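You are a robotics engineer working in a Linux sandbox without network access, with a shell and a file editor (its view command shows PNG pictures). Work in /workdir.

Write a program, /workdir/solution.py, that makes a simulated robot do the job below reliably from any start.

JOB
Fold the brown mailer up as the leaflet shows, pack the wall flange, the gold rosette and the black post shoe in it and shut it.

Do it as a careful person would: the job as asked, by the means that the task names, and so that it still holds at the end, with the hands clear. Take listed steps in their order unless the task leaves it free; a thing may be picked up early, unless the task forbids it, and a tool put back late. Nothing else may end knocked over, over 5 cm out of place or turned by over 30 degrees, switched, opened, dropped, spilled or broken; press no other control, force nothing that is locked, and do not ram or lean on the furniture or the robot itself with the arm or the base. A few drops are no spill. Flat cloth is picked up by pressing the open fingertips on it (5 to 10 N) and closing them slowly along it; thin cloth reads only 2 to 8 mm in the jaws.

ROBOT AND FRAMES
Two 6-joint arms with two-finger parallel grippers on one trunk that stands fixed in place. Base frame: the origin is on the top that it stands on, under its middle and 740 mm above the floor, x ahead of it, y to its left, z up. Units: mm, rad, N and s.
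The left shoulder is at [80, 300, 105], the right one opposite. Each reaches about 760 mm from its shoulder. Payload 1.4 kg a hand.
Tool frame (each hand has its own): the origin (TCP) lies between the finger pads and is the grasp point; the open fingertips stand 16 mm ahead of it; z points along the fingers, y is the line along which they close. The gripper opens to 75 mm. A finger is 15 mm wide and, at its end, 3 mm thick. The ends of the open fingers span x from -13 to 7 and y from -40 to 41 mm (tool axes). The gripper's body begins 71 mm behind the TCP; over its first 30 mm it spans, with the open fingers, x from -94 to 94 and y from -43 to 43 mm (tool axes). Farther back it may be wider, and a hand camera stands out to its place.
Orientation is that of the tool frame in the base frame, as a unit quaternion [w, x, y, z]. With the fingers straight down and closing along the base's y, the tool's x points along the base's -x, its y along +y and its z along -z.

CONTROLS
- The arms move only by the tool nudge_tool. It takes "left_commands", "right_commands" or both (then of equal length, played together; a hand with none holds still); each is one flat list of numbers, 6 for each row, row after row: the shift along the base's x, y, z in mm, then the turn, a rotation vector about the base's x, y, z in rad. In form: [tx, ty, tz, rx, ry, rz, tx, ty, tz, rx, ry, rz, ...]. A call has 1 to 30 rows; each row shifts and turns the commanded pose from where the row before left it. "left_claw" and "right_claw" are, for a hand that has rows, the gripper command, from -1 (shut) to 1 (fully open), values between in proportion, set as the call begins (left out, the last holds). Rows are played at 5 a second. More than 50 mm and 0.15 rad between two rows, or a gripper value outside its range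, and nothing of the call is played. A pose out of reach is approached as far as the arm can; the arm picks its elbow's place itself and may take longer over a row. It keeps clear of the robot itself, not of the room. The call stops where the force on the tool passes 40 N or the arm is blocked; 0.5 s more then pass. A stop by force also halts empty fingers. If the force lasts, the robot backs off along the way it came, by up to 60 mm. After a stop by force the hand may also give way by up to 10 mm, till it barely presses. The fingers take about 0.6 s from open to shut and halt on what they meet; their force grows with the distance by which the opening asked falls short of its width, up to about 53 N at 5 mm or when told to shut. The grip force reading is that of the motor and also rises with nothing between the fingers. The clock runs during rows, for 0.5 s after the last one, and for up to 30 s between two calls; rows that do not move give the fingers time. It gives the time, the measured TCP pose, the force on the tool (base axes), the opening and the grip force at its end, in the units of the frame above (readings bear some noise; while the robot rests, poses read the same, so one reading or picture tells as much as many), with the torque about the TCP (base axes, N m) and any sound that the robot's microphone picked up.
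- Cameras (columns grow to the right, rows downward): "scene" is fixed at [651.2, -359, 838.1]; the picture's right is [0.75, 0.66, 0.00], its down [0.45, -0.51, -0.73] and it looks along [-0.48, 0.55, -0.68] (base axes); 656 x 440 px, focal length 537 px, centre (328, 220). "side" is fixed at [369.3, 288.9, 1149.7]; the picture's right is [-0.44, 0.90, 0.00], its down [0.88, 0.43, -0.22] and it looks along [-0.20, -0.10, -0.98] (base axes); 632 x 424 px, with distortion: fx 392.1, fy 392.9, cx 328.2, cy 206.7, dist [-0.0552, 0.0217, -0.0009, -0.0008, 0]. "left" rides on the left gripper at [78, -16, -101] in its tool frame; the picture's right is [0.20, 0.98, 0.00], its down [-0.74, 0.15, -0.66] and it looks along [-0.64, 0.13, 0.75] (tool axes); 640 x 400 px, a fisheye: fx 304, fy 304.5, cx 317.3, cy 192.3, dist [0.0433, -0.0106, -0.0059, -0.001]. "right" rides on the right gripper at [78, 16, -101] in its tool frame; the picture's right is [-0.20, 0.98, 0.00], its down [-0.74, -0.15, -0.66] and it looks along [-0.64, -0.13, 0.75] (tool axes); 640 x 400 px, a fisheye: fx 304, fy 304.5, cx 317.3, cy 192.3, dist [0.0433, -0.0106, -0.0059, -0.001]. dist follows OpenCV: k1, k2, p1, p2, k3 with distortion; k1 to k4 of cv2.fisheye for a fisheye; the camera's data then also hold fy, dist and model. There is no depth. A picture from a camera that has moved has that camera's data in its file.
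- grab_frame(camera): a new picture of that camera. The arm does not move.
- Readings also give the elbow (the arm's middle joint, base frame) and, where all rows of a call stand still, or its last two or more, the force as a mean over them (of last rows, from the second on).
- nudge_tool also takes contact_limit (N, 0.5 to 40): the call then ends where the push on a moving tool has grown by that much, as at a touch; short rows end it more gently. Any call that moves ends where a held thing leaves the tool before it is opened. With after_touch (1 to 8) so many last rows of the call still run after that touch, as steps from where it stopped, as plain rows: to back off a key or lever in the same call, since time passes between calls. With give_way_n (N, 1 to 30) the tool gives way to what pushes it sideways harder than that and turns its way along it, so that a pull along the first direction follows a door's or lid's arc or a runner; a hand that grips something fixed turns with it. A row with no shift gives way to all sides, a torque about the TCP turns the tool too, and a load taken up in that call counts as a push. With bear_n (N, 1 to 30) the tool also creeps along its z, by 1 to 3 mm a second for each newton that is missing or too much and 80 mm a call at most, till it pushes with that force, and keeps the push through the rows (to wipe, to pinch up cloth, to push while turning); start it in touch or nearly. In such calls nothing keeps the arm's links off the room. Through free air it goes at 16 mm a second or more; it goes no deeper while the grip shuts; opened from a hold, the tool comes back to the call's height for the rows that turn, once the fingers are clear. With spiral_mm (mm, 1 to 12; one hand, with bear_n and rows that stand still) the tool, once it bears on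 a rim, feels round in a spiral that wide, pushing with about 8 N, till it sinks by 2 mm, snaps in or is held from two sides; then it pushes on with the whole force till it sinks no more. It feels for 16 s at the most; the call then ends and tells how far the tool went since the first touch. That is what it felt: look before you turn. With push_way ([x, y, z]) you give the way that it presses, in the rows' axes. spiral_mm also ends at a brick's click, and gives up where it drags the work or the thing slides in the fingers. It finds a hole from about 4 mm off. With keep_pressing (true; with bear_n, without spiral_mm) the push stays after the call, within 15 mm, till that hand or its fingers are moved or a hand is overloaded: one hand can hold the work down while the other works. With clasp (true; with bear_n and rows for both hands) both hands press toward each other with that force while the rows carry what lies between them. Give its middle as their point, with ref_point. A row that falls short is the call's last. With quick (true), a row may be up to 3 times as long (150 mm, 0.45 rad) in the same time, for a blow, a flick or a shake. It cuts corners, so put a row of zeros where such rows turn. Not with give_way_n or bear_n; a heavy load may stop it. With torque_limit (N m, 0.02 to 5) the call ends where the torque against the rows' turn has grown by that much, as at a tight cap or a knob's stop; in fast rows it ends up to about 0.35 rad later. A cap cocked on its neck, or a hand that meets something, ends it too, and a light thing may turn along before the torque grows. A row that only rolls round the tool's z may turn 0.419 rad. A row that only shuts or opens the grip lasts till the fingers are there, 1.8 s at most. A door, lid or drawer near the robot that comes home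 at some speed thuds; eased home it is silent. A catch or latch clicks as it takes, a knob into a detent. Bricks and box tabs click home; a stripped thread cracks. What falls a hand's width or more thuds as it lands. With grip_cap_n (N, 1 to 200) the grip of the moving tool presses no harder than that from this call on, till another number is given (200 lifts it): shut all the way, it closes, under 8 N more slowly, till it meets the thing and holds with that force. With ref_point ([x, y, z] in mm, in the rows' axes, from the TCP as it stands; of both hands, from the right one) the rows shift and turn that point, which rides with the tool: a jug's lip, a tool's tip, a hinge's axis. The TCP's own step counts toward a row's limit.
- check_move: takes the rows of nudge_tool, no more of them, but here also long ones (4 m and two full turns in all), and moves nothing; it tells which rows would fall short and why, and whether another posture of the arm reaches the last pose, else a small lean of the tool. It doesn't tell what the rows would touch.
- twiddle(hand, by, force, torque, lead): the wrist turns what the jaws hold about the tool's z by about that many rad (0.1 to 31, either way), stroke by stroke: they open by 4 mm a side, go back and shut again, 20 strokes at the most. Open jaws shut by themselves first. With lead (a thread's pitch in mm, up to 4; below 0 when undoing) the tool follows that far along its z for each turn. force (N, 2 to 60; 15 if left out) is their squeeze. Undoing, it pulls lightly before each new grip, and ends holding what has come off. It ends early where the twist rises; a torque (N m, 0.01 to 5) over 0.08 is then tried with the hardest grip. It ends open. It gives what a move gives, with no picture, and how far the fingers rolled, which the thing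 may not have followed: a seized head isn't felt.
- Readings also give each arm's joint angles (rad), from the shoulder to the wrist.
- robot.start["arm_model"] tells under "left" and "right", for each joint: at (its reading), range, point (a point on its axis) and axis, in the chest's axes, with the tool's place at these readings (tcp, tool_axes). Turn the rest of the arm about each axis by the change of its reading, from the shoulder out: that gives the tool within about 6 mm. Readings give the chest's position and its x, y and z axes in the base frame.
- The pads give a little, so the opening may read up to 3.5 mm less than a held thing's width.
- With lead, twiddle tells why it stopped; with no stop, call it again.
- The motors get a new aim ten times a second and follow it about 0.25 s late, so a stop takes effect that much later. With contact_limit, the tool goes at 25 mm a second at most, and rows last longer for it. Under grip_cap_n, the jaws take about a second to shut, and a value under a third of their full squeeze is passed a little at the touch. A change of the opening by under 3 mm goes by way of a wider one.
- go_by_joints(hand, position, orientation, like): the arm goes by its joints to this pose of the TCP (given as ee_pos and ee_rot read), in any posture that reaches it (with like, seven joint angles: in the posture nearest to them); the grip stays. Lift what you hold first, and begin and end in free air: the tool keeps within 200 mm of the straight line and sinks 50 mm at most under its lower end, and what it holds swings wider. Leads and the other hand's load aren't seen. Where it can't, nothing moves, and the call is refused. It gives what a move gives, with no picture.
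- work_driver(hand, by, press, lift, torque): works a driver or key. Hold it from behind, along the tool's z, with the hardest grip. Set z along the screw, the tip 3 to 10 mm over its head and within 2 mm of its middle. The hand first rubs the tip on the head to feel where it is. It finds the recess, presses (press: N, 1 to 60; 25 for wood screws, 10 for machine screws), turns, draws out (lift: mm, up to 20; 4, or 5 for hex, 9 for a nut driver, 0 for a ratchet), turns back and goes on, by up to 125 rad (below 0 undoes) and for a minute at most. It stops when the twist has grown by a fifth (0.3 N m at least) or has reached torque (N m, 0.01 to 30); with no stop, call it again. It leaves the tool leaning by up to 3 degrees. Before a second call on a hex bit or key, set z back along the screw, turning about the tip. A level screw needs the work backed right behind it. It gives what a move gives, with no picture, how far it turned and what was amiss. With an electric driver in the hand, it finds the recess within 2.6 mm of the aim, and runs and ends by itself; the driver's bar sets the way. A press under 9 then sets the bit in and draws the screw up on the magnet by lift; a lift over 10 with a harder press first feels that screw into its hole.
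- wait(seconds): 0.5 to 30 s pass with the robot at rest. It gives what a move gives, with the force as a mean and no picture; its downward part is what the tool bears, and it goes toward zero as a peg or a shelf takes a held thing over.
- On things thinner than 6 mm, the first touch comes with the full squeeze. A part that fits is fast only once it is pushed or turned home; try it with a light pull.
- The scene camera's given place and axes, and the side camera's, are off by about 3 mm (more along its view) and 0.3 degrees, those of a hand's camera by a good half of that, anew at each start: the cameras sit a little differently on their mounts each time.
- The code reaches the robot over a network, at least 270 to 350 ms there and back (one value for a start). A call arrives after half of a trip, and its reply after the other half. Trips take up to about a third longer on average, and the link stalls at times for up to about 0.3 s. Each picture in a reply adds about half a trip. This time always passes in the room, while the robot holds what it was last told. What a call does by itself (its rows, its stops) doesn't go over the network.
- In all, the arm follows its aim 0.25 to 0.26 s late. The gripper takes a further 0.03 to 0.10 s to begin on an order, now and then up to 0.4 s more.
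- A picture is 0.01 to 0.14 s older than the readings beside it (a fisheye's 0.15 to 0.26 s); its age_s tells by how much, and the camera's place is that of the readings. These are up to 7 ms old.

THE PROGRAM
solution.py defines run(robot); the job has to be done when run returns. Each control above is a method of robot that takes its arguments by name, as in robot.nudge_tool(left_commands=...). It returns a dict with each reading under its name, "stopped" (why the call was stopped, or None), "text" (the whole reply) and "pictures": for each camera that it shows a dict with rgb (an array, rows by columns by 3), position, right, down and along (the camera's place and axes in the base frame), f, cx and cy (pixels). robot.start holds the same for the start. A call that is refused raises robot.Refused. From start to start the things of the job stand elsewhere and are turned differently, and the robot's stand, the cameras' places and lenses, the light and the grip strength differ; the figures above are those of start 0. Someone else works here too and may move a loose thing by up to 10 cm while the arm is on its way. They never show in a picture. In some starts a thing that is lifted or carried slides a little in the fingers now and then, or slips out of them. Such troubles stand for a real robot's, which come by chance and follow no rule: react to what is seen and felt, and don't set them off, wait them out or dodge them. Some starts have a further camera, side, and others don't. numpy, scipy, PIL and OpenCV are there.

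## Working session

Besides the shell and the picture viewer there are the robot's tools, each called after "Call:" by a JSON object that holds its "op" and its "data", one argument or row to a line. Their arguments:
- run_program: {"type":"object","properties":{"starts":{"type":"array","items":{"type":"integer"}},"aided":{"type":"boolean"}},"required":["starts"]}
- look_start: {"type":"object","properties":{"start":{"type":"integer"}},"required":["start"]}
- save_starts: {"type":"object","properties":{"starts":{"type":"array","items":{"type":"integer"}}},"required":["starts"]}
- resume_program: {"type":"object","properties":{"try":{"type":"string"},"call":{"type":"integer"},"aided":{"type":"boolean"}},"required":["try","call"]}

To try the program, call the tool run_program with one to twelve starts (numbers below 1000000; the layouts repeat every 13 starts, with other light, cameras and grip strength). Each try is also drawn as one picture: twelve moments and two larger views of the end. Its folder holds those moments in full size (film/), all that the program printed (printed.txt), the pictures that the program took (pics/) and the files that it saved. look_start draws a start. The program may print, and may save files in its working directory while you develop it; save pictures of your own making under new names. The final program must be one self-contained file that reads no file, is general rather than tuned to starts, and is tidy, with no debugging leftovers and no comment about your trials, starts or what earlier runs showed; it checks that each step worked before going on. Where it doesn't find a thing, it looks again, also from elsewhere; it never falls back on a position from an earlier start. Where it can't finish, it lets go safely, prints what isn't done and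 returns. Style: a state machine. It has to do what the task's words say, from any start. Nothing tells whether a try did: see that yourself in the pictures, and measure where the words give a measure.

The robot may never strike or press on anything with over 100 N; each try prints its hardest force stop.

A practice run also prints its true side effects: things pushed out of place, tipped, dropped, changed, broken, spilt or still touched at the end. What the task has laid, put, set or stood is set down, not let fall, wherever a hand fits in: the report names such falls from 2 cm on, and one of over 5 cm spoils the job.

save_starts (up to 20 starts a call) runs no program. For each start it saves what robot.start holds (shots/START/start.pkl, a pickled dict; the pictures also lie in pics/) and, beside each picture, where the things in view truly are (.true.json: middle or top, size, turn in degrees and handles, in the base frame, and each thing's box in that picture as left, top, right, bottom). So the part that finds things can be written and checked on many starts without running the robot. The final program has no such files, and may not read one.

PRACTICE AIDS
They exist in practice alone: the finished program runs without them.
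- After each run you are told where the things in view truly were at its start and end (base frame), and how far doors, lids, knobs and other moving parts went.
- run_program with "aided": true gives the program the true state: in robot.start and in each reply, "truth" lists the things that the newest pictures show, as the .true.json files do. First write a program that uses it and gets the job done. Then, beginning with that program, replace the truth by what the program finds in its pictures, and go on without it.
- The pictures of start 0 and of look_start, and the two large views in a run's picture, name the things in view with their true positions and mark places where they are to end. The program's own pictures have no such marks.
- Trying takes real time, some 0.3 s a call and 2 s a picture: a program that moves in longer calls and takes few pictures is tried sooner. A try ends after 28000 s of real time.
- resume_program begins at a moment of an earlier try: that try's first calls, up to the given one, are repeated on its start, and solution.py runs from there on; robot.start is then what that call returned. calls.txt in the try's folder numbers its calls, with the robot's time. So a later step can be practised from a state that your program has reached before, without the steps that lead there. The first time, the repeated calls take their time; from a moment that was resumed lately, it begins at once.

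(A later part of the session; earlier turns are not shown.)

```bash
cd /workdir; cat src/m4_plan.py
```

```text
# ------------------------------------------------------------------------------------ planning

AMPLE = 25.0        # a margin (mm) beyond which more is no better
JOINT_EFFORT = vec(3, 3, 3, 2, 2, 1)
BASE_X = (40.0, 292.0)          # the mailer's base, and any card that is pressed on, is kept within this, on the table


@dataclass
class World:
    """What is known of the things of the job."""
    place: np.ndarray = None                    # the mailer's x, y and yaw
    angles: dict = field(default_factory=lambda: dict.fromkeys(HINGES, 0.0))
    board: np.ndarray = None                    # the board's pose, if it has been seen
    parts: dict = field(default_factory=dict)   # the middle of each part's underside, as last seen
    free_x: tuple = (-190.0, 436.0)             # no leaflet stands between these

    @property
    def pose(self):
        return on_table(self.place)

    def holds(self, points):
        """Whether points are over the inside of the mailer."""
        return (np.abs(carry(inverse(self.pose), points)[..., :2]) < (88, 55)).all(-1)

    def spots(self, centre, reach, others):
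        """Spots round centre on which a part may stand beside these others: on the table, on the board or in the mailer."""
        spots = centre * (1, 1, 0) + grid(*[np.arange(-half, half + 1, 6) for half in np.broadcast_to(reach, 2)], [0])
        on_board = self.board is None or block_gap(spots, self.board, BOARD / 2) < 0
        spots[:, 2] = np.where(self.holds(spots), CARD, BOARD[2] * on_board)
        for name in others:
            spots = spots[norm((spots - self.parts[name])[:, :2]) > 38]
        return spots

    def having(self, changes):
        return {**self.angles, **changes}

    def room_gap(self, points, board=True):
        """The gap between points and the things round the free middle of the table."""
        x, z = points[..., 0], points[..., 2]
        gap = 0.85 * (np.minimum(self.free_x[1] - x, x - self.free_x[0]) + 0.55 * z)
        if board:
            gap = np.minimum(gap, z - 33 if self.board is None else block_gap(points, self.board, LADEN_BOARD))
        return gap

    def head_room(self, places, angles):
        """How far the raised parts of the mailer, folded like this, are from everything at each of these places."""
        points = card_points(angles)
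        points = carry(on_table(places), points[points[:, 2] > min(12, points[:, 2].max() - 1)])
        x, y, z = points[..., 0], points[..., 1], points[0, :, 2]
        pole = np.hypot(x, y) - np.interp(z, (48, 55, 85, 95), (48, 36, 36, 20))
        arms = np.hypot(x - 55, np.abs(y) - 300) - np.interp(z, (58, 75), (45, 62))
        return np.minimum.reduce([pole, arms, self.room_gap(points) + 5]).min(-1)

    def footing(self, places):
        """How far the base is inside the part of the table that is known to be there, at each of these places."""
        support = np.vstack([PANELS["base"].outline, (0, 56 + 50 * (self.angles["back"] < 30))])
        x = carry(on_table(places), np.c_[support, np.zeros(5)])[..., 0]
        return np.minimum(BASE_X[1] - x, x - BASE_X[0]).min(-1)

    def standing_room(self, places):
        """How freely the mailer stands at each of these places. With its back wall up, it must not overhang at all."""
        poses = on_table(places)
        points = carry(poses, card_points(self.angles, 120))
        corners = carry(inverse(poses) @ self.board, grid((-0.5, 0.5), (-0.5, 0.5), [0.7]) * BOARD)
        board = np.minimum(block_gap(points, self.board, LADEN_BOARD).min(-1), card_gap(self.angles, corners, 0))
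        return np.minimum.reduce([self.head_room(places, self.angles), self.room_gap(points, False).min(-1) + 5, board - 7,
                                  self.footing(places) + (AMPLE if self.angles["back"] < 30 else 10)])


@dataclass
class Stroke:
    """One hand's way of doing its share of a step: the key poses, in the mailer's axes."""
    hand: str
    poses: np.ndarray
    merit: float            # the margin to the card and the table, less what speaks against this way
    how: dict


def stroke(hand, keys, touched=(), penalty=0.0, **how):
    """keys: the hand's pose, its opening and the hinge angles at some moments of the stroke."""
    gap = AMPLE
    for pose, opening, angles in keys:
        centres, radii = hand_spheres(hand, opening)
        centres, n = carry(pose, centres), 2 * len(FINGER)
        gap = min(gap, 12 + 2 * card_gap(angles, centres[:n], radii[:n], touched),
                  8 + card_gap(angles, centres[n:], radii[n:]), 12 + 2 * (centres[:, 2] - radii).min())
    return Stroke(hand, np.array([key[0] for key in keys]), gap - penalty, how)


@dataclass
class Step:
    """Something to be done to the mailer: run(job, *strokes) does it, with one stroke out of each role."""
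    name: str
    run: callable
    roles: list
    sweep: list             # hinge angles that the mailer goes through
    worth: float = 0.0
    outcome: dict = None    # the hinge angles with which the mailer must then get on to the station
    station: tuple = None


class Planner:
    def __init__(self, arms, world):
        self.arms, self.world = arms, world
        self.shunned = []       # hands and last poses of strokes that have failed

    def margins(self, way, places):
        """The arm's least margin over a stroke at each place, and its guarded points where that is above zero."""
        margin = np.full(len(places), -99.0)
        poses = on_table(places)[:, None] @ way.poses
        q, slack = backward(way.hand, poses)
        near = np.flatnonzero(np.minimum(slack, joint_margin(q)).min(-1) > -4)
        q, slack = self.arms[way.hand].solve(poses[near])
        links = forward(way.hand, q)
        if "press" in way.how:
            q = q + joint_torques(links, -np.outer(way.how["press"], EZ), links.pose[..., :3, 3]) / STIFFNESS
            links, slack = forward(way.hand, q), np.minimum(slack, joint_margin(q))
        points = guarded_points(way.hand, links)
        margin[near] = np.minimum.reduce([3 * slack, body_gap(way.hand, links),
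                                          self.world.room_gap(points, "part" not in way.how).min(-1) + 10]).min(-1)
        if "footing" in way.how:
            margin = np.minimum(margin, 15 + 2 * (BASE_X[1] - carry(on_table(places), way.how["footing"][None])[:, 0, 0]))
        for hand, pose in self.shunned:
            if hand == way.hand:
                alike = norm((poses[:, -1] - pose)[:, :3].reshape(-1, 12) * np.tile((150, 150, 150, 1), 3)) < 35
                margin[alike] = np.minimum(margin[alike], AMPLE) - 8
        return margin, dict(zip(near, points.astype(np.float32)))

    def rate(self, roles, places):
        """For each place of the mailer, the best score and the strokes that reach it: a worker's, then a holder's."""
        scores, points, ways = [], [], []
        for role in roles:
            ways.append([way for way in role if way.merit > 0])
            rated = [self.margins(way, places) for way in ways[-1]]
            points.append([p for _, p in rated])
            scores.append(np.array([np.minimum(np.minimum(m, AMPLE), way.merit) + 0.1 * way.merit + 0.02 * np.minimum(m, 60)
                                    for way, (m, _) in zip(ways[-1], rated)]).reshape(-1, len(places)))
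        best, chosen = np.zeros(len(places)), [None] * len(places)
        if not all(ways):
            return best, chosen
        for i in np.flatnonzero(np.min([score.max(0) for score in scores], 0) > 0):
            ranks = [[k for k in np.argsort(-score[:, i]) if score[k, i] > 0] for score in scores]
            for k in ranks[0][:12]:
                own = scores[0][k, i]
                if own <= best[i]:
                    break
                if len(roles) == 1:
                    best[i], chosen[i] = own, [ways[0][k]]
                    continue
                helpers = [m for m in ranks[1] if ways[1][m].hand != ways[0][k].hand][:30]
                if helpers:
                    worker, holders = points[0][k][i], np.array([points[1][m][i][-1:] for m in helpers])
                    uncrossed = SIGN[ways[0][k].hand] * (worker[..., 0, 1] - holders[..., 0, 1]) - 50
                    apart = np.minimum(arms_gap(worker, holders) + 12, uncrossed).min(-1)
                    team = np.minimum(np.minimum(own, scores[1][helpers, i]), apart) + 0.01 * np.minimum(apart, 80)
                    if team.max() > best[i]:
                        best[i], chosen[i] = team.max(), [ways[0][k], ways[1][helpers[team.argmax()]]]
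        return best, chosen

    def choose(self, steps, slide=True, stride=2):
        """The best of these steps at the best place: the step, its strokes and the slides that lead there."""
        floor = Floor(self, sliding_holds(self.world) if slide else [], stride=stride)
        cells = np.argwhere((floor.effort < 1e5) & ((floor.room > 2.5 * stride) | (floor.effort == 0)))
        best, onward = (-np.inf, None, None, []), {}
        for step in steps:
            effort = floor.effort + (155 if step.station is None else 45) * (floor.effort > 0)
            effort = effort + 400 * (self.world.angles["back"] > 30) * (self.world.footing(floor.grid) < -10)
            if step.station is not None:
                key = tuple(step.outcome.values())
                if key not in onward:
                    later = replace(self.world, angles=step.outcome)
                    onward[key] = np.minimum(Floor(Planner(self.arms, later), sliding_holds(later), step.station).effort, 250)
                effort = effort + onward[key]
            effort = effort[tuple(cells.T)]
            for batch in np.split(np.argsort(effort), range(1, len(cells), 150)):
                batch = batch[22 + step.worth - 0.08 * effort[batch] > best[0]]
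                if not len(batch):
                    break
                places = floor.grid[tuple(cells[batch].T)]
                room = np.min([self.world.head_room(places, angles) for angles in step.sweep], 0)
                batch, places, room = batch[room > 3], places[room > 3], room[room > 3]
                if len(batch):
                    scores, chosen = self.rate(step.roles, places)
                    scores = np.minimum(scores, room + 10)
                    values = np.where(scores > 5, np.minimum(scores, 20 + scores / 15) + step.worth - 0.08 * effort[batch], -np.inf)
                    if values.max() > best[0]:
                        best = (values.max(), step, chosen[values.argmax()], floor.legs(tuple(cells[batch[values.argmax()]])))
        return self.choose(steps, slide, 1) if best[1] is None and floor.holds and stride > 1 else best[1:]

    def way_to(self, station):
        """The slides that bring the mailer as near to a station as there is room for; none if it is about there."""
        def distance(places):
            off = places - station
            return norm(np.stack([off[..., 0], 0.6 * off[..., 1], 2 * wrap(off[..., 2])], -1))

        floor = Floor(self, sliding_holds(self.world))
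        cost = distance(floor.grid) + 0.05 * floor.effort + 4 * np.maximum(15 - floor.room, 0) + 10 * (floor.effort > 0)
        cell = np.unravel_index(cost.argmin(), cost.shape)
        legs = floor.legs(cell)
        if legs and distance(floor.grid[cell]) < 28 and self.world.standing_room(vec(*station)[None])[0] > 12:
            legs[-1] = (legs[-1][0], np.vstack([legs[-1][1], station]))
        return legs

    def free_margin(self, hand, q, card=True):
        """The margin of the arm at these joint angles to everything that it should not touch."""
        arm, other = self.arms[hand], self.arms[OTHER[hand]]
        read = forward(hand, q)
        centres, radii = arm_spheres(hand, arm.links(q), arm.opening, arm.loaded)
        outreach = cross(read.points[4] - read.points[0], read.axes[1])[..., 2]
        gaps = [3 * joint_margin(q) + 5, body_gap(hand, read) + 5, outreach - 60, 93 - np.abs(np.degrees(q[..., 4]) - 90),
                arms_gap(guarded_points(hand, read), guarded_points(other.hand, forward(other.hand, other.q))) + 5,
                (self.world.room_gap(centres) - radii).min(-1), (centres[..., 2] - radii).min(-1) - 15]
        if card and self.world.place is not None:
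            local = (centres - self.world.pose[:3, 3]) @ self.world.pose[:3, :3]
            gaps.append(card_gap(self.world.angles, local, radii) - 8)
        return np.minimum.reduce(gaps)

    def vantage(self, hand, mount, points, unlike=(), steep=25):
        """A pose of the hand from which its camera, at mount, has a good view of points, unlike those at other joint angles."""
        arm, rng = self.arms[hand], np.random.default_rng(len(unlike))
        heading, slope, roll = np.radians(rng.uniform((0, steep, -70), (360, 85, 70), (6000, 3))).T
        axes = rotation(EZ, heading) @ rotation(EX, -np.pi / 2 - slope) @ rotation(EZ, roll)
        eye = points.mean(0) + rng.normal(0, 35, (6000, 3)) - rng.uniform(220, 420, (6000, 1)) * axes[..., 2]
        cameras = frame(axes @ rotation(EX, -0.25), eye)
        q, margin = arm.solve(cameras @ inverse(mount))
        q, cameras = (values[(margin > 6) & (np.abs(q[:, 0]) < 1.4)] for values in (q, cameras))
        local = carry(inverse(cameras), points)
        side, up = np.degrees(np.arctan2(local[..., :2], local[..., 2:])).T
        value = ((np.abs(side) < 52) & (up > -34) & (up < 8)).mean(0) * (300 / norm(local).mean(-1)) ** 0.5
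        value = value * np.minimum(0.2 - cameras[:, 2, 2], 1) - 0.015 * norm((q - arm.q) * JOINT_EFFORT)
        if len(unlike):
            value += 0.25 * np.minimum(norm(q[:, None] - np.array(unlike)).min(-1), 1.5)
        for batch in np.array_split(np.argsort(-value), len(value) // 60 + 1):
            free = batch[self.free_margin(hand, q[batch]) > 18] if len(batch) else []
            if len(free):
                return arm.links(q[free[0]]).pose
        return None

    def route(self, hand, goal):
        """Joint angles to pass through on a short, free way to goal."""
        arm, start = self.arms[hand], self.arms[hand].q
        ends = np.minimum(self.free_margin(hand, np.array([start, goal])) - 2, AMPLE)

        def rating(stops):
            legs = np.concatenate([along(a, b, np.arange(1, 15) / 14) for a, b in zip(stops, stops[1:])], -2)
            travelled = np.cumsum(norm(np.diff(legs, axis=-2, prepend=start + 0 * legs[..., :1, :]) * JOINT_EFFORT), -1)
            wanted = np.minimum(np.minimum(ends[0] + 30 * travelled, ends[1] + 30 * (travelled[..., -1:] - travelled)), 18)
            lack = np.maximum(wanted - self.free_margin(hand, legs), 0).max(-1)
            return -lack * np.minimum(0.3 + lack / 10, 1.5) - travelled[..., -1]

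        def exits(q, other):
            """Joint angles near one end of the way: with the hand drawn up, back or in, or the whole arm lifted."""
            links = arm.links(q)
            back, inward = -links.pose[:3, 2], -cross(links.axes[1], EZ)
            offsets = [far * way / norm(way) for way in (EZ, back, EZ + back, EZ + inward) for far in (50, 120)]
            near, margin = arm.solve(shift(offsets) @ links.pose)
            lifts = [vec(0, -up, -up * fold, up * fold, 0, 0) for up in (0.15, 0.3, 0.5) for fold in (0, 0.7)]
            return np.vstack([near[margin > 0], q + lifts, q + (other - q) / 3])

        rng = np.random.default_rng(0)
        best, stops = rating([start, goal]), []
        direct = norm((goal - start) * JOINT_EFFORT)
        for spread in (0, 0.12, 0.25, 0.15, 0.08, 0.15, 0.08):
            if best > -1.2 * direct - 1.2:
                break
            if spread:
                centre = stops or [start + (goal - start) / 3, goal - (goal - start) / 3]
                vias = [c + rng.normal(0, spread, (120, 6)) * (rng.random((120, 1)) < 0.7) for c in centre]
            else:
                vias = np.array(list(itertools.product(exits(start, goal), exits(goal, start)))).swapaxes(0, 1)
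            ratings = rating([start + 0 * vias[0], *vias, goal + 0 * vias[0]])
            if ratings.max() > best:
                best, stops = ratings.max(), [via[ratings.argmax()] for via in vias]
        return stops + [goal]


class Floor:
    """The places to which the mailer can be slid by the given holds, and the effort of getting there from origin.

    The places are every cell, or every second one, of a lattice; the cells in between tell how freely the mailer passes."""
    REGRIP = 14.0
    SPACING = vec(9, 16.5, 6)

    def __init__(self, planner, holds, origin=None, stride=2):
        world, steps = planner.world, stride * self.SPACING
        axes = [now + step / stride * np.arange(stride * min(np.ceil((low - now) / step), 0), stride * max((high - now) // step, 0) + 1)
                for now, step, (low, high) in zip(world.place, steps, ((100, 270), (-330, 330)))]
        lattice = np.stack(np.meshgrid(*axes, world.place[2] + np.arange(0, 360, self.SPACING[2]), indexing="ij"), -1)
        room = np.array([world.standing_room(row.reshape(-1, 3)).reshape(row.shape[:2]) for row in lattice])
        self.grid, self.room = (values[::stride, ::stride, ::stride] for values in (lattice, room))
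        self.holds = [hold for hold in holds if hold.merit > 0]
        off = self.grid - (world.place if origin is None else origin)
        off = norm(off[..., :2]) + np.abs(wrap(off[..., 2])) + (0 if origin is None else 100 * (self.room < 5))
        self.start = np.unravel_index(off.argmin(), off.shape)
        least = min(4 if stride > 1 else -3, self.room[self.start] - 1)
        places, free = self.grid.reshape(-1, 3), np.flatnonzero(self.room > least)
        margin = np.full((len(self.holds), len(places)), -99.0)
        for row, hold in zip(margin, self.holds):
            row[free] = np.minimum(planner.margins(hold, places[free])[0], hold.merit + 8)
        margin = margin.reshape(-1, *self.room.shape)
        self.toll = np.where(margin > 3, stride * (0.2 * np.maximum(20 - margin, 0) + 0.08 * np.maximum(15 - self.room, 0)), 1e6)
        self.moves = []     # the neighbour that a cell is reached from, and the effort of that for each cell
        for move in filter(any, itertools.product((-1, 0, 1), repeat=3)):
            midway = np.roll(room, -vec(*move).astype(int) * (stride // 2), (0, 1, 2))[::stride, ::stride, ::stride]
            length = norm(vec(*move) * (0.25, 0.45, 0.5)) + 0.08 * np.maximum(15 - midway, 0) + 0.3 * np.maximum(4 - midway, 0)
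            self.moves.append((move, np.where(midway > least, stride * length, 1e6)))
        self.cost = np.full(margin.shape, 1e6)
        self.effort = np.full(self.room.shape, 1e6)
        self.effort[self.start] = 0
        for _ in range(120):
            cost = np.minimum(self.cost, self.effort + self.REGRIP + 3 * self.toll)
            padded = np.pad(np.pad(cost, ((0, 0), (1, 1), (1, 1), (0, 0)), constant_values=1e6), ((0, 0),) * 3 + ((1, 1),), "wrap")
            arrival = np.full(cost.shape, 1e6)
            for (i, j, k), length in self.moves:
                beside = padded[:, 1 + i:, 1 + j:, 1 + k:][:, :cost.shape[1], :cost.shape[2], :cost.shape[3]]
                arrival = np.minimum(arrival, beside + length)
            cost = np.minimum(cost, arrival + self.toll)
            if not self.holds or (cost >= self.cost).all():
                break
            self.cost, self.effort = cost, np.minimum(self.effort, cost.min(0))

    def legs(self, goal):
        """The holds, each with its list of places, that take the mailer to the grid's cell goal."""
        legs, cell = [], goal
        while cell != self.start:
            h = self.cost[(slice(None), *cell)].argmin()
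            cost, path = self.cost[h], [cell]
            while cost[cell] < self.effort[cell] + self.REGRIP + 3 * self.toll[h][cell] - 1e-6:
                cells = [((cell[0] + i, cell[1] + j, (cell[2] + k) % cost.shape[2]), length[cell]) for (i, j, k), length in self.moves
                         if 0 <= cell[0] + i < cost.shape[0] and 0 <= cell[1] + j < cost.shape[1]]
                cell = min(cells, key=lambda c: cost[c[0]] + c[1])[0]
                path.insert(0, cell)
            legs.insert(0, (self.holds[h], np.array([self.grid[c] for c in path])))
        return legs
```

```bash
cd /workdir; cat src/m5_body.py; cat src/m1_arm.py
```

```text
# -------------------------------------------------------------------------------------- motion

MOST_LEAD = vec(5, 5, 4, 2.2, 1.6, 0.5) * 1000 / STIFFNESS      # about 10 N at the fingertips


@dataclass
class Push:
    """A pose to be kept while the hand pushes with a force, at a point given in its own axes."""
    pose: np.ndarray
    force: np.ndarray
    at: tuple = (0, 0, 0)


class Body:
    """Moves the arms through true poses and keeps their readings."""

    def __init__(self, robot, world):
        self.robot = robot
        self.arms = {hand: Arm(hand) for hand in HANDS}
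        self.planner = Planner(self.arms, world)
        self.reply = None
        self.clicks = 0
        self.read(robot.start)
        for arm in self.arms.values():
            arm.aim = arm.q

    def read(self, reply):
        self.reply = reply
        self.clicks += str(reply.get("heard")).count("click")
        for hand, arm in self.arms.items():
            w, x, y, z = reply[hand + "_ee_rot"]
            tcp = frame(Rotation.from_quat([x, y, z, w]).as_matrix(), reply[hand + "_ee_pos"])
            finer, joints = backward(hand, tcp @ TCP_TO_TIPS)[0], np.delete(reply[hand + "_joint angles"], 2)
            arm.q = finer if norm(finer - joints) < 0.05 else joints
            arm.opening = reply[hand + "_gripper_width"]
            arm.force = np.array(reply[hand + "_ft_force"])

    def wait(self, seconds):
        self.read(self.robot.wait(seconds=seconds))

    def aim_for(self, hand, target):
        """The soft joints push as hard as their aim lies beyond where they are."""
        pose = target.pose if isinstance(target, Push) else target
        q, margin = self.arms[hand].solve(pose)
        if margin < -4:
            raise Setback("a pose is out of reach")
        if isinstance(target, Push):
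            links = self.arms[hand].links(q)
            q = q + joint_torques(links, target.force, carry(pose, np.array([target.at]))[0]) / STIFFNESS
        return np.clip(q, JOINT_LOW + 0.003, JOINT_HIGH - 0.003)

    def play(self, aims, openings=None, step=45.0, patience=3, **options):
        """Take the arms through lists of joint angles; tells whether they got through.

        They go on past a row that falls a little short, and past a stop for something that left fingers meant to be empty."""
        rows = self.divide(aims, step)
        for first in range(0, len(rows[next(iter(rows))]) - 1, 30):
            call = dict(options)
            for h, path in rows.items():
                call[h + "_commands"] = self.commands(h, path[first:first + 31]).ravel().tolist()
                self.arms[h].aim = path[first:first + 31][-1]
                if openings and h in openings:
                    call[h + "_claw"] = float(np.clip(openings[h] / 37.5 - 1, -1, 1))
            self.read(self.robot.nudge_tool(**call))
            stopped, short = self.reply["stopped"], self.shortfalls()
            if not stopped and not short:
                continue
            rest = {}
            if stopped:
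                row = re.search(r"row (\d+)", stopped)
                row, harmless = (int(row[1]), "left the tool" in stopped) if row else (0, False)
                harmless = harmless and not any(self.arms[h].loaded for h in aims)
                rest = {h: [arm.aim] for h, arm in self.arms.items() if norm(arm.aim - arm.q) > 0.03}
                for arm in self.arms.values():
                    arm.aim = arm.q
            else:
                row, harmless = min(row for row, _ in short.values()), max(gap for _, gap in short.values()) < 15
                for h, path in rows.items():
                    leg = path[first + row - 1:first + row + 1]
                    length = self.commands(h, leg).reshape(2, 3)
                    share = short.get(h, (0, 0))[1] / (norm(length) @ (1, 150) + 1e-6)
                    self.arms[h].aim = leg[1] + min(share, 1) * (leg[0] - leg[1])
                row += 1
            rest.update({h: path[min(first + row, len(path) - 1):] for h, path in rows.items()})
            finished = not stopped and first + row >= len(rows[next(iter(rows))])
            return harmless and (finished or patience > 0 and self.play(rest, None, step, patience - 1, **options))
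        return True

    def divide(self, aims, step):
        """Rows of joint angles, as many for one hand as for the other, that lead from the present aims through these."""
        count = max(len(path) for path in aims.values())
        paths = {h: np.array([self.arms[h].aim, *path] + [path[-1]] * (count - len(path))) for h, path in aims.items()}
        rows = {h: [path[0]] for h, path in paths.items()}
        for i in range(count):
            for parts in itertools.count(1):
                legs = {h: along(path[i], path[i + 1], np.arange(parts + 1) / parts) for h, path in paths.items()}
                steps = np.vstack([self.commands(h, leg) for h, leg in legs.items()])
                if norm(steps[:, :3]).max() < step and norm(steps[:, 3:]).max() < 0.14 * min(1, 0.3 + step / 45):
                    break
            for h, leg in legs.items():
                rows[h] += list(leg[1:])
        return {h: np.array(path) for h, path in rows.items()}

    def shortfalls(self):
        """For each hand that the last call did not take all the way: the row that ended it, and about how far it fell short."""
        short = {}
        for key, text in self.reply.items():
            if "out of reach" in key:
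                row, gap = re.search(r"row (\d+)", text), re.search(r"short by ([\d.]+) mm and ([\d.]+) rad", text)
                short[LEFT if LEFT in key else RIGHT] = (int(row[1]) if row else 1, float(gap[1]) + 150 * float(gap[2]) if gap else 50)
        return short

    @staticmethod
    def commands(hand, q):
        tcp = forward(hand, q).pose @ inverse(TCP_TO_TIPS)
        spin = rotvec(tcp[1:, :3, :3] @ np.swapaxes(tcp[:-1, :3, :3], 1, 2))
        return np.hstack([np.diff(tcp[:, :3, 3], axis=0), spin])

    def move_both(self, targets, openings=None, **options):
        aims = {hand: [self.aim_for(hand, t) for t in path] for hand, path in targets.items()}
        if not self.play(aims, openings, **options):
            goals = {hand: path[-1].pose if isinstance(path[-1], Push) else path[-1] for hand, path in targets.items()}
            if self.reply["stopped"] or any(norm((self.arms[hand].pose - goal)[:3, 3]) > 10 for hand, goal in goals.items()):
                raise Setback("a move was stopped")

    def move(self, hand, *targets, opening=None, **options):
        self.move_both({hand: targets}, None if opening is None else {hand: opening}, **options)

    def insist(self, paths, tries=3):
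        """Take the hands through poses against card that resists: the aims go on by as much as the hands fall short."""
        leads = {hand: np.zeros(6) for hand in paths}
        for poses in zip(*paths.values()):
            goals = {hand: self.aim_for(hand, pose) for hand, pose in zip(paths, poses)}
            for _ in range(tries):
                if not self.play({hand: [np.clip(goal + leads[hand], JOINT_LOW + 0.003, JOINT_HIGH - 0.003)] * 2
                                  for hand, goal in goals.items()}, step=10):
                    raise Setback("a move was stopped")
                for hand, goal in goals.items():
                    leads[hand] = np.clip(leads[hand] + 1.2 * (goal - self.arms[hand].q), -MOST_LEAD, MOST_LEAD)
                if all(norm((self.arms[hand].pose - pose)[:3, 3]) < 2.5 for hand, pose in zip(paths, poses)):
                    break

    def grip(self, openings, force=60):
        """Set the fingers of the hands named and give them time."""
        self.play({hand: [self.arms[hand].aim] * 3 for hand in openings}, openings, grip_cap_n=force)

    def squeeze(self, hand, force=60):
        """Shut the fingers on what is between them, and once more if the motor does not take up the force."""
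        self.grip({hand: 0}, force)
        if self.reply[hand + "_grip_force"] < 0.6 * min(force, 45):
            self.grip({hand: self.arms[hand].opening + 4}, force)
            self.grip({hand: 0}, force)

    def touch_down(self, hand, pose):
        """Lower the fingertips lightly onto what is expected at pose; returns how much higher they came to rest."""
        self.move(hand, raised(pose, 8), raised(pose, -7), step=12)
        return self.arms[hand].pose[2, 3] - pose[2, 3] - 0.5

    def travel(self, hand, pose, opening=None):
        """Go round whatever is in the way to a pose in free air."""
        arm, goal = self.arms[hand], self.aim_for(hand, pose)
        if not self.play({hand: self.planner.route(hand, goal)}, None if opening is None or arm.loaded else {hand: opening}):
            raise Setback("the arm was stopped on its way")
        if np.abs(arm.q - goal).max() > 0.022:       # an earlier stop has shifted the aim
            arm.aim = arm.q
            self.play({hand: [goal]})

    def can_reach(self, hand, targets):
        """Asks the controller whether it would take the arm through these targets, or very nearly."""
        aims = np.array([self.arms[hand].aim] + [self.aim_for(hand, target) for target in targets])
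        text = self.robot.check_move(**{hand + "_commands": self.commands(hand, aims).ravel().tolist()})["text"]
        rows, gap = re.search(r"fall short: row ([\d, ]+)", text), re.search(r"short by ([\d.]+) mm", text)
        return "fall short" not in text or bool(rows and gap and "," not in rows[1] and float(gap[1]) < 5)

    def park(self, hand):
        heading = vec(cos(28), SIGN[hand] * sin(28), 0)
        rest = hand_at(vec(60, 300 * SIGN[hand], 150) + 300 * heading, EZ, -heading, 25)
        if norm(self.arms[hand].pose[:3, 3] - rest[:3, 3]) > 40:
            self.travel(hand, rest)


# ---------------------------------------------------------------------------------------- arms

JOINT_LOW = vec(-2.58309, -1.53589, 0.03491, -1.53589, 0.03491, -2.05949)
JOINT_HIGH = vec(3.01942, 2.05949, 3.05433, 1.53589, 3.10669, 2.05949)
STIFFNESS = vec(80, 80, 80, 10, 10, 10) * 1000          # N mm / rad
SAG = np.radians([0, 0.065, 0.065, 0.45, 0.45, 0])      # give beyond the encoders, per N m of weight
TRUNK_LEAN = vec(0, 0, 0, 0, -0.7, 0)
UPPER_ARM, FOREARM, WRIST = 264.0, vec(245, 0, 60), 74.0
TCP_TO_TIPS = shift((-3, 0, 16))
WRIST_TO_TIPS = vec(41, 0, 182.3)
TOOL_AXES = np.array([[0, 0, 1.0], [0, 1, 0], [-1, 0, 0]])

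# Spheres (x, distance from the pad, height over the tips, radius) that fill a finger and the rest of the hand.
FINGER = np.array([(3, 4, 14, 4), (-6, 4, 14, 4), (4, 6, 26, 6.5), (-8, 6, 26, 6.5), (-20, 5, 26, 5),
                   (2, 9, 38, 9), (-15, 9, 38, 9), (-34, 7, 38, 7), (-1, 12, 52, 12), (-24, 12, 52, 12),
                   (-45, 11, 52, 11), (-62, 9, 54, 9), (-4, 15, 66, 15), (-30, 15, 66, 15), (-55, 14, 66, 14),
                   (-82, 12, 68, 12)], float)
PALM = np.array([(x, y, 86, 13) for x in (0, -27, -54, -81) for y in (-32, -11, 11, 32)]
                + [(-41, 0, d, 30) for d in (115, 145)]
                + [(-78, 0, 106, 14), (15, -4, 131, 9), (35, -7, 131, 9), (55, -11, 130, 9), (91, -16, 122, 22)], float)
# The corners of the larger shape that the controller keeps clear of the robot itself.
GUARDED = np.array([(13, 42, -6), (3, -48, -8), (-117, 42, -106), (0, 75, -86), (-69, 72, -77), (-128, -30, -94),
                    (10, -68, -83), (-71, -83, -93), (103, -19, -146), (78, -26, -91), (-82, -16, -136),
                    (35, -16, -164), (-41, 0, -46)], float)
GUARD_RADII = np.array([16] * len(GUARDED) + [40] + [48] * 9, np.float32)      # then the wrist and the links


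@dataclass
class Links:
    """Points on the joints' axes, from the shoulder out, the axes themselves and the hand's pose."""
    points: list
    axes: list
    pose: np.ndarray


def forward(hand, q):
    s = SIGN[hand]
    q = np.asarray(q, float)
    base = vec(60, 300 * s, 105) + 0 * q[..., :3]
    r1 = rotation(EZ, -s * q[..., 0])
    r2 = r1 @ rotation(EY, q[..., 1])
    r3 = r2 @ rotation(EY, q[..., 2] - np.pi / 2)
    r4 = r3 @ rotation(EY, q[..., 3])
    r5 = r4 @ rotation(EZ, s * (q[..., 4] - np.pi / 2))
    tool = r5 @ rotation(EX, -s * q[..., 5]) @ TOOL_AXES
    shoulder = base + 20 * r1[..., 0]
    elbow = shoulder + UPPER_ARM * r2[..., 2]
    knuckle = elbow + r3 @ FOREARM
    wrist = knuckle + WRIST * r4[..., 0]
    across = r1[..., 1]
    return Links([base, shoulder, elbow, knuckle, wrist, wrist],
                 [-s * r1[..., 2], across, across, across, s * r4[..., 2], -s * r5[..., 0]],
                 frame(tool, wrist + tool @ WRIST_TO_TIPS))


def backward(hand, pose):
    """Joint angles for a pose, and by how many degrees the arm falls short of being stretched or folded."""
    s = SIGN[hand]
    tool = pose[..., :3, :3]
    d = pose[..., :3, 3] - tool @ WRIST_TO_TIPS - vec(60, 300 * s, 105)
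    heading = np.arctan2(d[..., 1], d[..., 0])
    local = rotation(EZ, -heading) @ tool
    swing = np.arcsin(np.clip(local[..., 1, 2], -1, 1))
    pitch = (np.arctan2(-local[..., 2, 2], local[..., 0, 2]) + np.pi / 2) % (2 * np.pi) - np.pi / 2
    out = np.hypot(d[..., 0], d[..., 1]) - 20 - WRIST * np.cos(pitch)
    rise = d[..., 2] + WRIST * np.sin(pitch)
    fore = norm(FOREARM)
    c = (out ** 2 + rise ** 2 - UPPER_ARM ** 2 - fore ** 2) / (2 * UPPER_ARM * fore)
    bend = np.arccos(np.clip(c, -1, 1))
    q2 = np.arctan2(out, rise) - np.arctan2(fore * np.sin(bend), UPPER_ARM + fore * np.cos(bend))
    q3 = bend + np.arctan2(FOREARM[2], FOREARM[0])
    roll = rotation(EZ, -swing) @ rotation(EY, -pitch) @ local @ TOOL_AXES.T
    q = np.stack([-s * heading, q2, q3, pitch - q2 - q3 + np.pi / 2, np.pi / 2 + s * swing,
                  -s * np.arctan2(roll[..., 2, 1], roll[..., 1, 1])], -1)
    return q, 100 * (0.93 - np.abs(c))


def joint_margin(q):
    return np.degrees(np.minimum(q - JOINT_LOW, JOINT_HIGH - q).min(-1))


def joint_torques(links, force, point):
    return np.stack([(cross(point - p, force) * a).sum(-1) for p, a in zip(links.points, links.axes)], -1)


def sag(hand, q):
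    links = forward(hand, q)
    _, shoulder, elbow, knuckle, wrist, _ = links.points
    centre = links.pose[..., :3, 3] - 106 * links.pose[..., :3, 2]
    masses = ((1.2, (shoulder + elbow) / 2), (1.0, (elbow + knuckle) / 2), (0.45, (knuckle + wrist) / 2),
              (0.4, wrist), (0.7, centre))
    return SAG * sum(joint_torques(links, -9.81e-3 * mass * EZ, point) * (np.arange(6) <= i + 1)
                     for i, (mass, point) in enumerate(masses))


def hand_spheres(hand, opening):
    """Centres, in the hand's axes, and radii."""
    fingers = [FINGER[:, :3] * (1, s, -1) + (0, s * opening / 2, 0) for s in (1, -1)]
    return (np.vstack(fingers + [PALM[:, :3] * (1, SIGN[hand], -1)]),
            np.concatenate([FINGER[:, 3], FINGER[:, 3], PALM[:, 3]]))


def along(a, b, fractions):
    return a[..., None, :] + (b - a)[..., None, :] * np.asarray(fractions, float)[:, None]


def arm_spheres(hand, links, opening, loaded):
    _, shoulder, elbow, knuckle, wrist, _ = links.points
    centres, radii = hand_spheres(hand, opening)
    if loaded:
        centres, radii = np.vstack([centres, -5 * EZ]), np.append(radii, opening / 2)
    parts = [carry(links.pose, centres), along(wrist, knuckle, (0, 0.5, 1)),
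             along(knuckle, elbow, np.arange(1, 7) / 6), along(elbow, shoulder, np.arange(1, 7) / 6)]
    return np.concatenate(parts, -2), np.concatenate([radii, [38] * 3, [33] * 6, [42] * 6])


def guarded_points(hand, links):
    _, shoulder, elbow, knuckle, wrist, _ = links.points
    return np.concatenate([carry(links.pose, GUARDED * (1, SIGN[hand], 1)), wrist[..., None, :],
                           along(knuckle, elbow, np.arange(5) / 5), along(elbow, shoulder, np.arange(4) / 4)], -2)


def body_gap(hand, links):
    """How far the arm is from where the controller stops it short of the robot's own body."""
    points = guarded_points(hand, links)
    own = points[..., :len(GUARDED) + 1, :]
    shoulder, upper = links.points[1][..., None, :], (links.points[2] - links.points[1])[..., None, :]
    t = np.clip(((own - shoulder) * upper).sum(-1, keepdims=True) / UPPER_ARM ** 2, 0, 1)
    return np.minimum.reduce([(cylinder_gap(points, (0, 0), 8, 1e4) - GUARD_RADII).min(-1),
                              cylinder_gap(points, (0, 0), 50, 85).min(-1),
                              cylinder_gap(own, (30, 300), 92, 137).min(-1),
                              cylinder_gap(own, (30, -300), 92, 137).min(-1),
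                              norm(own - shoulder - t * upper).min(-1) - 47])


def arms_gap(a, b):
    """The same between the guarded points of two arms."""
    square = (a * a).sum(-1)[..., :, None] + (b * b).sum(-1)[..., None, :] - 2 * a @ np.swapaxes(b, -1, -2)
    return (np.sqrt(np.maximum(square, 0)) - GUARD_RADII - GUARD_RADII[:, None]).min((-1, -2))


class Arm:
    """One arm, with the offsets between what its motors read and where it truly is."""
    doubt = np.r_[np.radians([0.6, 0.6, 0.6, 4, 3, 3]), 18, 12, 4, 0.5, 0.5, 0.1]
    drift = np.r_[np.radians([0.02, 0.02, 0.02, 0.08, 0.08, 0.08]), 0.3, 0.3, 0.3, 0, 0, 0]

    def __init__(self, hand):
        self.hand = hand
        self.offsets = np.zeros(12)     # six joints, then the mount's shift and turn
        self.aim = None                 # the joint angles last commanded
        self.q = None                   # the joint angles last read
        self.opening = 75.0
        self.loaded = False             # whether it carries a part
        self.force = np.zeros(3)

    @property
    def mount(self):
        base = shift((60, 300 * SIGN[self.hand], 105))
        return base @ twist(self.offsets[6:] + TRUNK_LEAN) @ inverse(base)

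    def links(self, q=None):
        q, mount = self.q if q is None else q, self.mount
        links = forward(self.hand, q + self.offsets[:6] + sag(self.hand, q))
        return Links([p @ mount[:3, :3].T + mount[:3, 3] for p in links.points], [a @ mount[:3, :3].T for a in links.axes],
                     mount @ links.pose)

    @property
    def pose(self):
        return self.links().pose

    def solve(self, pose):
        """Motor angles that truly bring the hand to pose, and their margin in degrees."""
        q, slack = backward(self.hand, inverse(self.mount) @ pose)
        q = q - self.offsets[:6] - sag(self.hand, q)
        return q, np.minimum(slack, joint_margin(q))
```

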